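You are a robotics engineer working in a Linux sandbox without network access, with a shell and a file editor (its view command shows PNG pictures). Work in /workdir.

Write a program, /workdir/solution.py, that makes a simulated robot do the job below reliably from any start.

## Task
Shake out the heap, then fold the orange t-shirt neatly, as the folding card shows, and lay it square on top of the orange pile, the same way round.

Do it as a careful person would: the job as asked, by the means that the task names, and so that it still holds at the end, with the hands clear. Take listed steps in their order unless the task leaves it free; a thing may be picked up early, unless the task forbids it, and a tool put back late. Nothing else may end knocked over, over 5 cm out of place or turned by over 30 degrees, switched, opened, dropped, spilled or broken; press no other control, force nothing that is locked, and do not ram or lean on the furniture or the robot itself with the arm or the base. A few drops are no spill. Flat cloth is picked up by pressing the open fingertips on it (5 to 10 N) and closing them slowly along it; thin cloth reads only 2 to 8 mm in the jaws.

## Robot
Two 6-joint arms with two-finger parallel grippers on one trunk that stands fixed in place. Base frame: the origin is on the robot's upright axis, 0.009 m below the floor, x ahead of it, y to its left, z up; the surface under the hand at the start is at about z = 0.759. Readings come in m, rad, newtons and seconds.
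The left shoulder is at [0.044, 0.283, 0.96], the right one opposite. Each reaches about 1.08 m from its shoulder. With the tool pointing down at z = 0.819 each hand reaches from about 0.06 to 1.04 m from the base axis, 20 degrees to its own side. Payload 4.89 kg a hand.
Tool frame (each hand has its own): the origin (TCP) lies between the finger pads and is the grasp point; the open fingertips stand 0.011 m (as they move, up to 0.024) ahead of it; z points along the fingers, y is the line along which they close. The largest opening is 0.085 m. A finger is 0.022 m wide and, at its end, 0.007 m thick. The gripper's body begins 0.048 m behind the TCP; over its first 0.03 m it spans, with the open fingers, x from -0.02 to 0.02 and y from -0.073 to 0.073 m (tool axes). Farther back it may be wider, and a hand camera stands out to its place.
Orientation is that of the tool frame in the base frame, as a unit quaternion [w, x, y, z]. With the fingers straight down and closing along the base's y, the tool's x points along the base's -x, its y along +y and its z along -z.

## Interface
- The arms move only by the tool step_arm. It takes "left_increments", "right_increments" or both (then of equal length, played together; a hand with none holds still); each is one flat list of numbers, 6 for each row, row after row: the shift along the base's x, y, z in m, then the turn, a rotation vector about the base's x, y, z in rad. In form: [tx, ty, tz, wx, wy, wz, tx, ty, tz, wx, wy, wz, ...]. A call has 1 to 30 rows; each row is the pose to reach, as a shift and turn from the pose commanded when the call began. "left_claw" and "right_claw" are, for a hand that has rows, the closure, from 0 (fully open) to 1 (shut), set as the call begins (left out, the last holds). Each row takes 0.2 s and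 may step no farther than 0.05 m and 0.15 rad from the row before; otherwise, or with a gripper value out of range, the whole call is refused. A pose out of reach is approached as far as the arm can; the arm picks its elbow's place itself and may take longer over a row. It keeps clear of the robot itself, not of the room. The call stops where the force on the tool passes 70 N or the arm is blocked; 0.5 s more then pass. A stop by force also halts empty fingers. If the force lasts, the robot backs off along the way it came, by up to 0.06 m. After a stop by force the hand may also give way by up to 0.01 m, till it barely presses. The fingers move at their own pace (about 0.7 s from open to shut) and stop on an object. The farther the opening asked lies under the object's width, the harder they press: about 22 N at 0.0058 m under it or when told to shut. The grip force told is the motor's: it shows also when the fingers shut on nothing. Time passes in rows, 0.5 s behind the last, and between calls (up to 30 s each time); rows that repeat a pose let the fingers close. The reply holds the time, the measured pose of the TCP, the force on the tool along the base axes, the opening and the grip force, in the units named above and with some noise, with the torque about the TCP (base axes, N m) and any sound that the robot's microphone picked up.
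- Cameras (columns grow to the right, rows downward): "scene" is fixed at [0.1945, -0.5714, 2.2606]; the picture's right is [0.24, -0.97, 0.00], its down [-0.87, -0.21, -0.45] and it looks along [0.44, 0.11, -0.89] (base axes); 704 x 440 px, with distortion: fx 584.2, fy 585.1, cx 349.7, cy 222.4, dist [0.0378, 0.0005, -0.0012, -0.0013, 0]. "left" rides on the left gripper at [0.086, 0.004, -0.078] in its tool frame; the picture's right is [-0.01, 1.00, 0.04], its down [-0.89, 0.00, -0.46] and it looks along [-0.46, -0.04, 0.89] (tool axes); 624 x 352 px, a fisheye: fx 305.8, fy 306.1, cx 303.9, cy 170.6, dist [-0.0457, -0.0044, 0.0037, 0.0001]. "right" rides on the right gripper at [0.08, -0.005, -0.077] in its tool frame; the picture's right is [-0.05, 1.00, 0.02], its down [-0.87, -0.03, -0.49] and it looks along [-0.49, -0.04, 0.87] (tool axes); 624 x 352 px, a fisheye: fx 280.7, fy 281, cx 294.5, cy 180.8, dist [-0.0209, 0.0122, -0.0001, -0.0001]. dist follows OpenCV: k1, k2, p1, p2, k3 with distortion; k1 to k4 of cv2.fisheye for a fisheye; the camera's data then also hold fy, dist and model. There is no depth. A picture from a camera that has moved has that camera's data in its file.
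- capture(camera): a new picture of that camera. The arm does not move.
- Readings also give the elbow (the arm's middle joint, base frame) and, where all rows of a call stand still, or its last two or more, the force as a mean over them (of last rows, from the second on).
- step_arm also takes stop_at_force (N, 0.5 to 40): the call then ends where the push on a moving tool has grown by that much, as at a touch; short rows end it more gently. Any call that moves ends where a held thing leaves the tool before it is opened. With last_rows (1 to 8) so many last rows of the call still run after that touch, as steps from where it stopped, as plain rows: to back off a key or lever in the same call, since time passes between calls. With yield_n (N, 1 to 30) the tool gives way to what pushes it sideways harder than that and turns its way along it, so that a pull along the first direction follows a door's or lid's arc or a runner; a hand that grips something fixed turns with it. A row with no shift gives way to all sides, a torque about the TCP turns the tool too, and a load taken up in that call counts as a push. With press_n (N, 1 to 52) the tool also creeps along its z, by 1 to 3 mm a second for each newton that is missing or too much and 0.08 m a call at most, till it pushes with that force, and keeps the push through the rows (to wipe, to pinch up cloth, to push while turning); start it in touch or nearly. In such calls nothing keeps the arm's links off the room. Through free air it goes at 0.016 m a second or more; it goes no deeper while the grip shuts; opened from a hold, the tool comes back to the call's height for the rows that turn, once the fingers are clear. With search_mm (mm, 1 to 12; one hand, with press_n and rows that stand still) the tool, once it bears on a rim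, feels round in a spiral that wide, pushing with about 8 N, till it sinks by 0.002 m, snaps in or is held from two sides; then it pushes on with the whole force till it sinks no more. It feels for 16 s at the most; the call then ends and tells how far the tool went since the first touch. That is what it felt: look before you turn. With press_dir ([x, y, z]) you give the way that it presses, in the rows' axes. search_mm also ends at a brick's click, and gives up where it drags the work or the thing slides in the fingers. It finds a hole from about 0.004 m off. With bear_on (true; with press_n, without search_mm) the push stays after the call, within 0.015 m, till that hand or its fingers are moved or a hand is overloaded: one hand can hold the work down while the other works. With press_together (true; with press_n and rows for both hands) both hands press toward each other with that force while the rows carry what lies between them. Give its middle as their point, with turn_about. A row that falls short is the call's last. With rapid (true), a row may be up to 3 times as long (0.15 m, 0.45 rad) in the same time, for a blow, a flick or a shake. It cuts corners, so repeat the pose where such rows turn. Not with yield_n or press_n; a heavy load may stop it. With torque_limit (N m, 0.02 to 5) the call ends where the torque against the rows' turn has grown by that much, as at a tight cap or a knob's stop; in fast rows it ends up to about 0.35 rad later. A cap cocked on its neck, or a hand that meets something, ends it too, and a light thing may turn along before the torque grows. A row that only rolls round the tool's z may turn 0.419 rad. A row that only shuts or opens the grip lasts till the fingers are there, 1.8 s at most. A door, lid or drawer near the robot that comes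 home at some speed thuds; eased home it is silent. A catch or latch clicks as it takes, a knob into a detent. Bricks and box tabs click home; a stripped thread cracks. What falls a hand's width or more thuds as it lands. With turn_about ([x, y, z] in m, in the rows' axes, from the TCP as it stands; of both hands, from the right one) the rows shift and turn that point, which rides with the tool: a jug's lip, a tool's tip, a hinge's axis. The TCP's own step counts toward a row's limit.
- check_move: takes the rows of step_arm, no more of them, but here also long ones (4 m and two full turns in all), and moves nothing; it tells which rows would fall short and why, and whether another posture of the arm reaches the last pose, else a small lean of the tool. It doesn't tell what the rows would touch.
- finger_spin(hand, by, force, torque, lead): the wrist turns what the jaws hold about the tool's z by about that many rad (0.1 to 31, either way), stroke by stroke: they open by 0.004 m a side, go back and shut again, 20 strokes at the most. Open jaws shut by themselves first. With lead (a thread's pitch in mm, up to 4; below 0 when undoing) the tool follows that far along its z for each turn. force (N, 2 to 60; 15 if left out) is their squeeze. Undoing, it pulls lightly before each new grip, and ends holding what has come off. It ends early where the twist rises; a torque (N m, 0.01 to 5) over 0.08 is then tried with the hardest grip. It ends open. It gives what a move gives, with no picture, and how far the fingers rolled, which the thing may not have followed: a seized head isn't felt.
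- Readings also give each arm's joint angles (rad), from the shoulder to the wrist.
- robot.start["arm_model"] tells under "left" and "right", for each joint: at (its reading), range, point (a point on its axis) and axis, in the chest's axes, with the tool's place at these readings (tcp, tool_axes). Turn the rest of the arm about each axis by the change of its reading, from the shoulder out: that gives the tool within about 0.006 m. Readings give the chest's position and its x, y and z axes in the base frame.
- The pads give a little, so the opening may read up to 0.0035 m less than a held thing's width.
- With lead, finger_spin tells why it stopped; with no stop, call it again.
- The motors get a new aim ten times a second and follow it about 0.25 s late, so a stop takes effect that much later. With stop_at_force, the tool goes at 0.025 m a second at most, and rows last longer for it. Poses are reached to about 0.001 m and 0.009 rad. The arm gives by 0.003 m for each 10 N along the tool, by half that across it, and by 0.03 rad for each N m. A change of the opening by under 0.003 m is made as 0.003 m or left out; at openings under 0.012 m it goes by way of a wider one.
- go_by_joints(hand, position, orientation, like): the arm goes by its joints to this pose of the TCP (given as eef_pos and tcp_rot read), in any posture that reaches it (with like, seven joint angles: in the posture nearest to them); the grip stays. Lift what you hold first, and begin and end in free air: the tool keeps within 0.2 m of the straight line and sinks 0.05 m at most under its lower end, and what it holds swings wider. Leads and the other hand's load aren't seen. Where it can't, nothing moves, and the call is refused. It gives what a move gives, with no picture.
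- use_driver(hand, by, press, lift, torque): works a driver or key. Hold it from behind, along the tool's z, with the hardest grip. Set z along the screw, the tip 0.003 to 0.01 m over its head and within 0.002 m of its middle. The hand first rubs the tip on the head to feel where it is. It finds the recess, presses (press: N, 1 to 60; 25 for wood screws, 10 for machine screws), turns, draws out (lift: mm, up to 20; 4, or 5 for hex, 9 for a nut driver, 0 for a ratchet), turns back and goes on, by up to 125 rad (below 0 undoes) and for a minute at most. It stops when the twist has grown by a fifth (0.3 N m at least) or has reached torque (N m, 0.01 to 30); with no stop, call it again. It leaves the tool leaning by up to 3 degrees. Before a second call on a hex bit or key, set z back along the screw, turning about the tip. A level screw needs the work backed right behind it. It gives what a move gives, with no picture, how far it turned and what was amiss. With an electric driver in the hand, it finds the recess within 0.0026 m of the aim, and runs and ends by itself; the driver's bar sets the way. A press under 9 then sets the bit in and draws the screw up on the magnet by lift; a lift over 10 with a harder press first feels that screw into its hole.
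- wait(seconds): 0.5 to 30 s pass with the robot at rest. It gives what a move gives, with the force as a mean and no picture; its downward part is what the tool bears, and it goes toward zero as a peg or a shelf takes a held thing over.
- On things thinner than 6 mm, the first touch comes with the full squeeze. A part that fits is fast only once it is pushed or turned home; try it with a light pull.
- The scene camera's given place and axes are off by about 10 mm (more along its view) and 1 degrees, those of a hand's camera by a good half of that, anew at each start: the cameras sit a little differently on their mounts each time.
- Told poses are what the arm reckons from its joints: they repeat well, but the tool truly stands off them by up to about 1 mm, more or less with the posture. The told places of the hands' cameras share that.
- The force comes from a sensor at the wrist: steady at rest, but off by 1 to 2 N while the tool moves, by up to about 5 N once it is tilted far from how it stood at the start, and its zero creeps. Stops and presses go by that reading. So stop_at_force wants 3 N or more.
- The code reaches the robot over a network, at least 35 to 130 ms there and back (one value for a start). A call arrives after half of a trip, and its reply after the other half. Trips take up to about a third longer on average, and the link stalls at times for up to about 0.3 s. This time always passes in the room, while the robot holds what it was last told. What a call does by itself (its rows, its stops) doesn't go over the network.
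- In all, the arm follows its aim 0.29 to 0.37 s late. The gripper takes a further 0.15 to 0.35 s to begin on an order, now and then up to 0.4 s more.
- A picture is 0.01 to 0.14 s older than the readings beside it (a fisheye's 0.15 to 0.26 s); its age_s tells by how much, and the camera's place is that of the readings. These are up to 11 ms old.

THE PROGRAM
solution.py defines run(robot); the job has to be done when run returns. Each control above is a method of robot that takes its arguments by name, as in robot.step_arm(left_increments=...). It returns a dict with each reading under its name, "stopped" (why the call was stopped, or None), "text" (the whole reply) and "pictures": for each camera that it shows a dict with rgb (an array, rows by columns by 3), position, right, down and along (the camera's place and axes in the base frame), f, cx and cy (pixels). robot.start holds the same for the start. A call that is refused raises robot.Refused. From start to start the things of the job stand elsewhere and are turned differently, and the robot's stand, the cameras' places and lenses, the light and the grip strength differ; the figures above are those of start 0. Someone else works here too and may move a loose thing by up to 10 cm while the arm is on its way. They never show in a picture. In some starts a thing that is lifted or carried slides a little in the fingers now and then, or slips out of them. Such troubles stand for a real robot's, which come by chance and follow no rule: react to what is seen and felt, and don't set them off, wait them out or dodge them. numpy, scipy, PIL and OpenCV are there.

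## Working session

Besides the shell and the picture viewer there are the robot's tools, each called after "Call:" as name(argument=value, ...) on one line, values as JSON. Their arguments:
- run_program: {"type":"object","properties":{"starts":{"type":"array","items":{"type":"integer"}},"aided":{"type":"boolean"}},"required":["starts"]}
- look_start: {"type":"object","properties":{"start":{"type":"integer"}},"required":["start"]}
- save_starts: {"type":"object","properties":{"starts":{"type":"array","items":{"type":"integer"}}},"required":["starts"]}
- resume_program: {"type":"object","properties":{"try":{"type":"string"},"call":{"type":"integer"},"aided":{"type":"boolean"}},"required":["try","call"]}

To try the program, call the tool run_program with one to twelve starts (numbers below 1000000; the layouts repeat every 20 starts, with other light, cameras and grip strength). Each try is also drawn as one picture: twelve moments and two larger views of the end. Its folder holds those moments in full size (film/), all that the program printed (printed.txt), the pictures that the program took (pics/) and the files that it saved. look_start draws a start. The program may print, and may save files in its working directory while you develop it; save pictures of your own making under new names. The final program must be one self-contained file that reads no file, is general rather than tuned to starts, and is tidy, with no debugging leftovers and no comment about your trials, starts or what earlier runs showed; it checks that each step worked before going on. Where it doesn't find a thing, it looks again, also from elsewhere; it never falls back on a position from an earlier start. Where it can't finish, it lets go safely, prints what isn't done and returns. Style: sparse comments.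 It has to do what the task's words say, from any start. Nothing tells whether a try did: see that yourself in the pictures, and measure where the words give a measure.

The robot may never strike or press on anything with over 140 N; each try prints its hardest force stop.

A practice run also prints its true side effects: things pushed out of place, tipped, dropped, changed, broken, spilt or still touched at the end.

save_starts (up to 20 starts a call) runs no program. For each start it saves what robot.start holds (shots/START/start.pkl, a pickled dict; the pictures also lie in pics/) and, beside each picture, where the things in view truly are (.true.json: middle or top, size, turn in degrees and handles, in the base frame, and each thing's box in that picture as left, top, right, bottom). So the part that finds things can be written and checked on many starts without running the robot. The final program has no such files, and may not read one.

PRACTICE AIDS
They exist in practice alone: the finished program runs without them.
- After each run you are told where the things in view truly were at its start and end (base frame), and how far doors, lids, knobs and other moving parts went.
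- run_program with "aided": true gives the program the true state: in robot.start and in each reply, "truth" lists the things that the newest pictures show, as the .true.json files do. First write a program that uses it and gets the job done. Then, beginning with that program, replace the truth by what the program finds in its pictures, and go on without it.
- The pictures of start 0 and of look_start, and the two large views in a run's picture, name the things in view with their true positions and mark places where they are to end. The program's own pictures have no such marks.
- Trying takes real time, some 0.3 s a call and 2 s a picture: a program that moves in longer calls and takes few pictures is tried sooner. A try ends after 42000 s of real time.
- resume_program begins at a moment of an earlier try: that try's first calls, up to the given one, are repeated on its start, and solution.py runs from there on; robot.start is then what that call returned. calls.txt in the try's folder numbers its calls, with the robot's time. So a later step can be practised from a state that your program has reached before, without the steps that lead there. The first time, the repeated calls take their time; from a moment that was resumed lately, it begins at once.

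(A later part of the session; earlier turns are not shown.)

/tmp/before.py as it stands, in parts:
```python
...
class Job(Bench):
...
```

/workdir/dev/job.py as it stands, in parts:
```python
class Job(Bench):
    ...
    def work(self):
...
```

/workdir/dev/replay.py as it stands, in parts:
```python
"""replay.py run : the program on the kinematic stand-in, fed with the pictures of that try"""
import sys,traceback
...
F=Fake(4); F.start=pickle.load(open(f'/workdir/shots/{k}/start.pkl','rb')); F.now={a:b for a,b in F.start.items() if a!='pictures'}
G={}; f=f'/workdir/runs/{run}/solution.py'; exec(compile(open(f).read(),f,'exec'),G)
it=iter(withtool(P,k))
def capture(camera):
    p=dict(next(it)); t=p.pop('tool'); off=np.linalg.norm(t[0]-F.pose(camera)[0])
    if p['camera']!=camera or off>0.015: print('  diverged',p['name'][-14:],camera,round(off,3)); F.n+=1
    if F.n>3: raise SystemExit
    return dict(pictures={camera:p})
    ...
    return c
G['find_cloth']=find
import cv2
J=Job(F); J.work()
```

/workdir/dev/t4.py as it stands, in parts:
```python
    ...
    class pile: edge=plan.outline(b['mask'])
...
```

View /workdir/runs/037_start188/film.png

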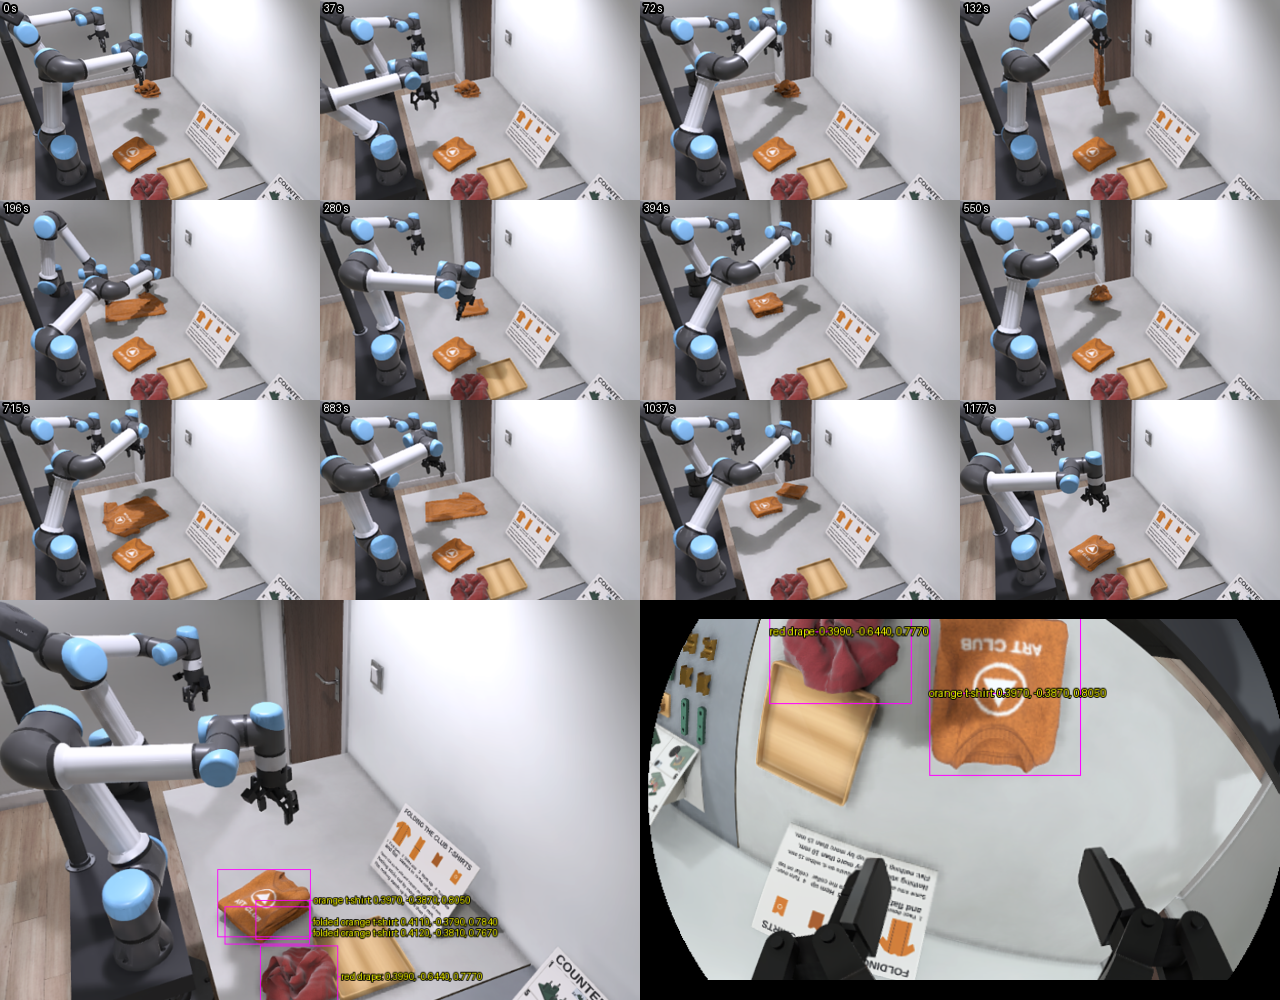

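View /workdir/pics/a.png

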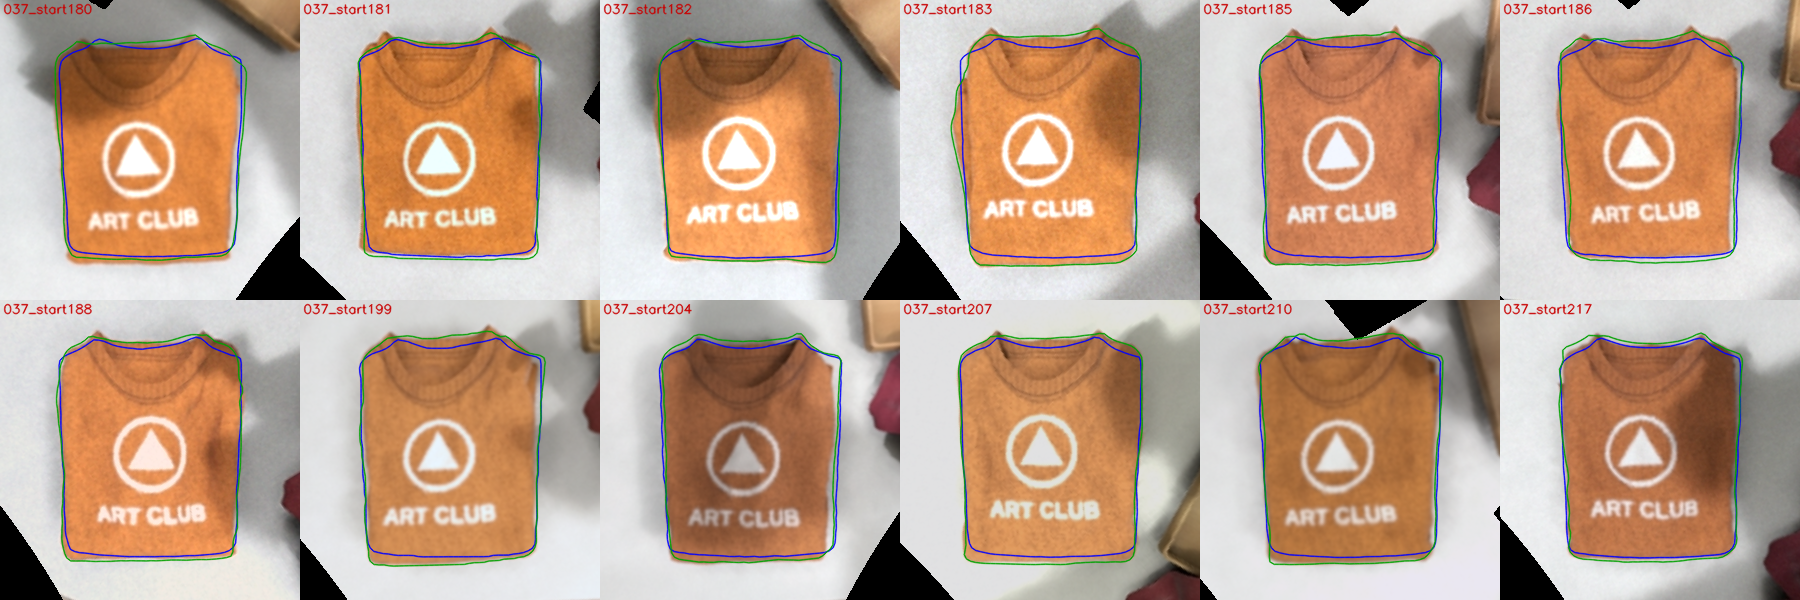

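View /workdir/pics/c.png

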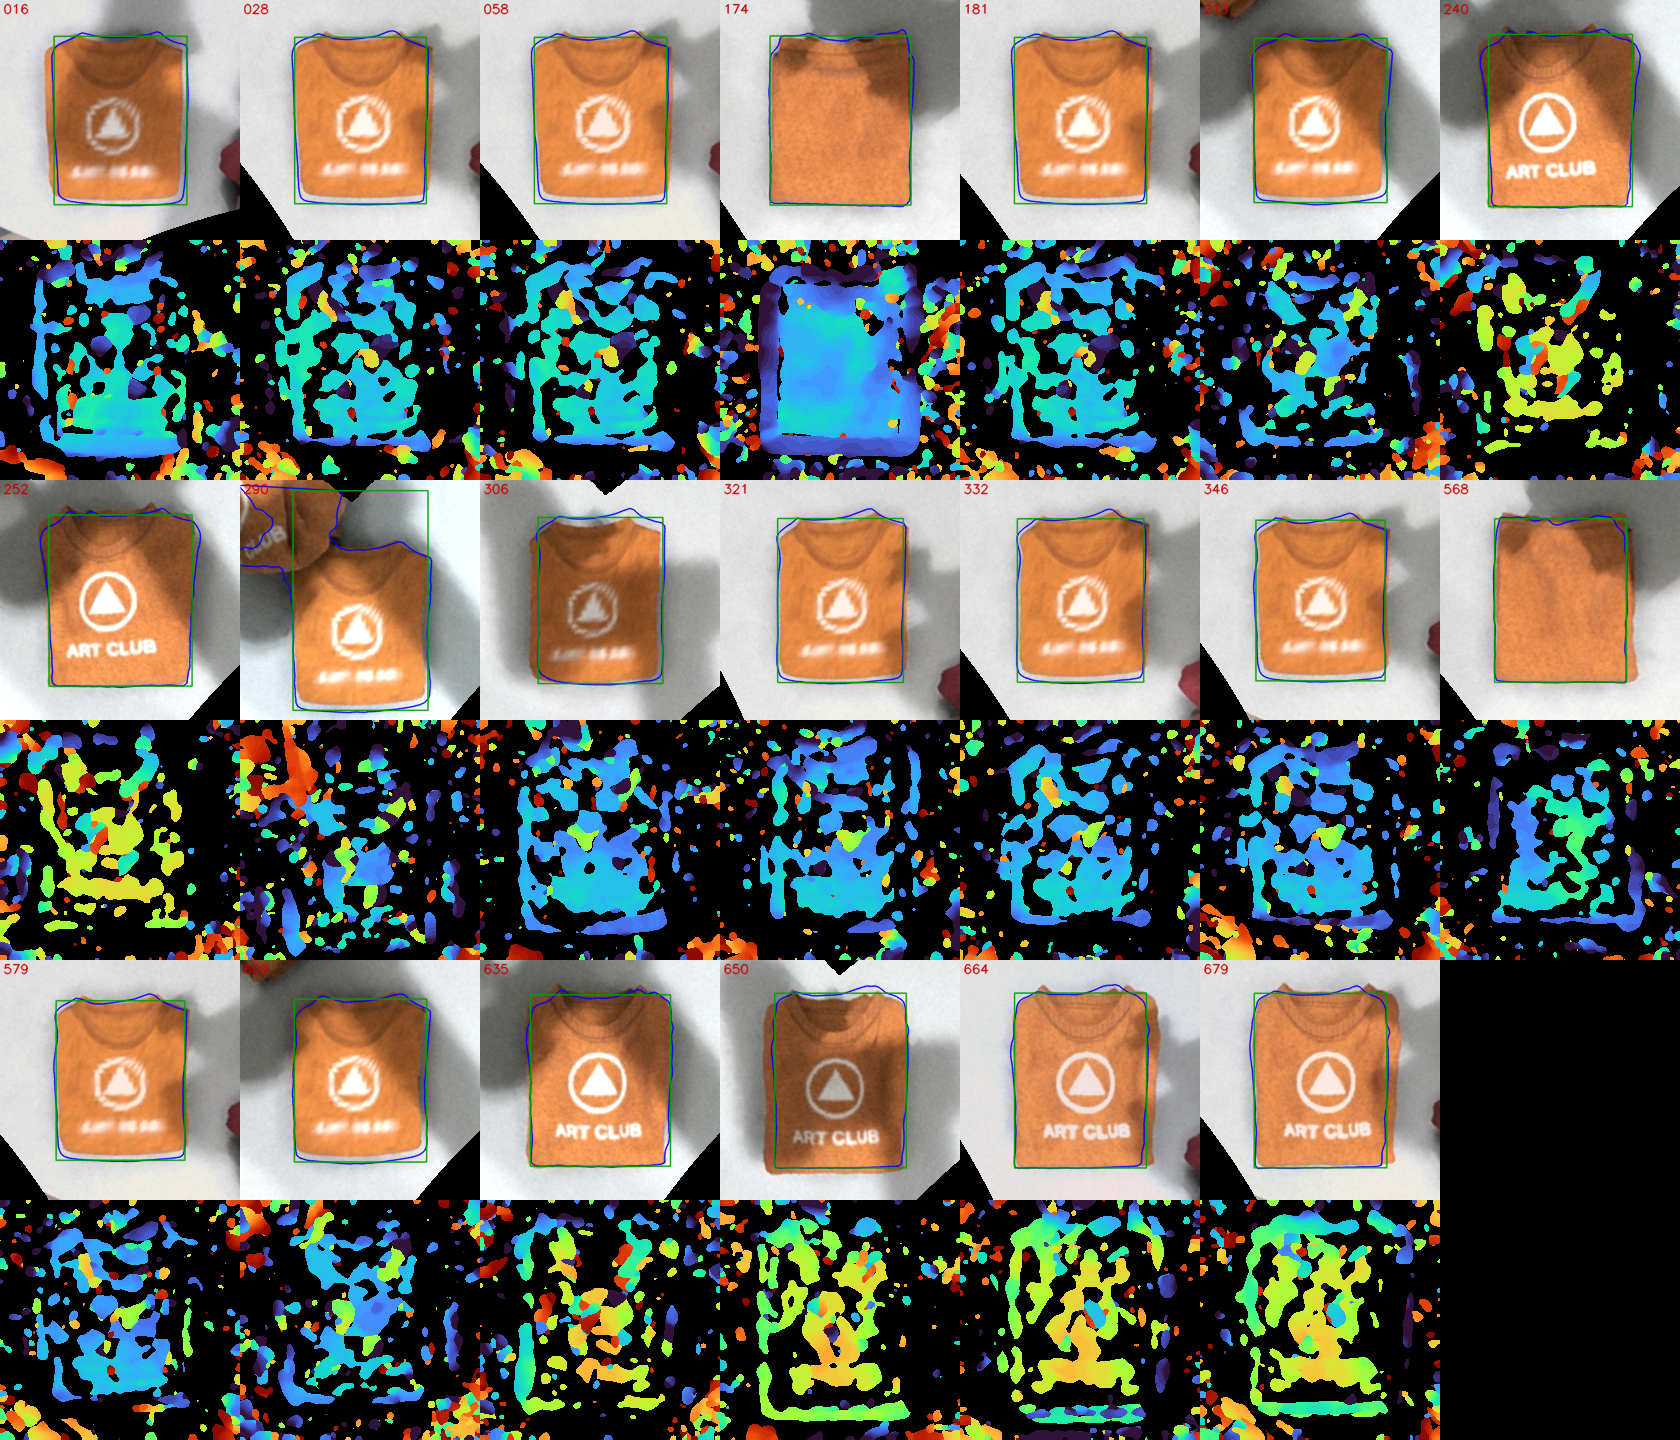

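```bash
cd /workdir/dev && cat > replay4.py <<'E'
src=open('replay.py').read().replace("J=Job(F); J.work()","").replace("exec(compile(open(f).read(),f,'exec'),G)","""txt=open(f).read().replace('''        flush = over.max()''','''        print('CHECK over',over,'size',box.size-pile.size,'print',box.face.print/pile.face.print,print_off)
        flush = over.max()'''); exec(compile(txt,f,'exec'),G)""").replace("G['find_cloth']=find\n","").replace("off>0.015","off>0.03")
exec(src)
J=Job(F); J.work()
E
timeout 500 python3 replay4.py 037_start188 2>&1 | tail -40
```

```text
box [ 0.416 -0.38 ] [0.208 0.164] 0.008 1.002
box [ 0.411 -0.383] [0.21  0.177] 0.007 1.0
far look [0.696 0.237 1.126 0.794 0.    0.   ] [0.272 0.281] 0.015
box [0.659 0.003] [0.212 0.178] 0.005 1.004
box [ 0.412 -0.383] [0.211 0.176] 0.008 0.998
far look [0.67  0.345 1.059 3.316 0.266 0.047] [0.459 0.289] 0.015
box [0.741 0.211] [0.214 0.178] 0.003 0.999
box [0.489 0.079] [0.214 0.169] 0.008 1.003
box [0.489 0.084] [0.224 0.181] 0.012 1.023
CHECK over [0.007 0.001 0.004 0.022] size [0.01  0.012] print 0.9663093415007656 0.011479718446467238
TROUBLE ('the t-shirt does not lie square on the pile',) ['<module>', 'work', 'check_stack']
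box [0.489 0.085] [0.222 0.181] 0.012 1.024
far look [0.727 0.204 1.132 0.744 0.    0.   ] [0.292 0.273] 0.016
far look [0.727 0.204 1.132 0.744 0.    0.   ] [0.292 0.273] 0.016
box [0.488 0.078] [0.21  0.172] 0.009 1.025
box [ 0.449 -0.163] [0.209 0.169] 0.012 1.005
box [ 0.44  -0.368] [0.207 0.169] 0.013 1.008
box [ 0.404 -0.385] [0.205 0.172] 0.009 0.998
far look [0.684 0.245 1.135 0.809 0.    0.   ] [0.275 0.293] 0.015
  diverged s/359_left.png left 0.062
  diverged /360_right.png right 0.035
TROUBLE ('the cloth has been moved',) ['spread_out', 'shake_out', 'lift', 'pinch', 'hover']
far look [0.677 0.241 1.139 0.812 0.    0.   ] [0.26  0.279] 0.016
box [ 0.647 -0.021] [0.207 0.176] 0.004 1.003
box [ 0.404 -0.385] [0.203 0.172] 0.009 1.004
far look [0.671 0.343 1.059 3.309 0.266 0.045] [0.459 0.285] 0.015
box [0.739 0.212] [0.21  0.175] 0.003 1.006
box [0.488 0.082] [0.211 0.169] 0.008 0.995
box [0.484 0.081] [0.222 0.177] 0.008 1.004
CHECK over [0.01  0.005 0.001 0.006] size [0.011 0.009] print 0.9839211618257263 0.008364552870705737
box [ 0.444 -0.162] [0.221 0.176] 0.009 0.999
box [ 0.433 -0.371] [0.221 0.176] 0.009 1.002
box [ 0.402 -0.384] [0.22  0.177] 0.007 1.005
```

```bash
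cd /workdir && cmp solution.py runs/037_start217/solution.py && cmp solution.py runs/033_start169/solution.py && echo "identical to the tested file"; grep -nE "^(import|from) |\bopen\(|pickle|imread|imwrite|truth|\bprint\(" solution.py
```

```text
identical to the tested file
7:from contextlib import suppress
8:from itertools import product
10:import cv2
11:import numpy as np
12:from scipy import ndimage, optimize
13:from scipy.spatial import cKDTree
14:from scipy.spatial.transform import Rotation as Rot
1568:        print("Done: the t-shirt lies folded on the orange pile.")
1570:        print(f"Not done: {trouble}.")
1572:            print("The t-shirt is not on the pile.")
1574:            print("The pile is not back in its place.")
```

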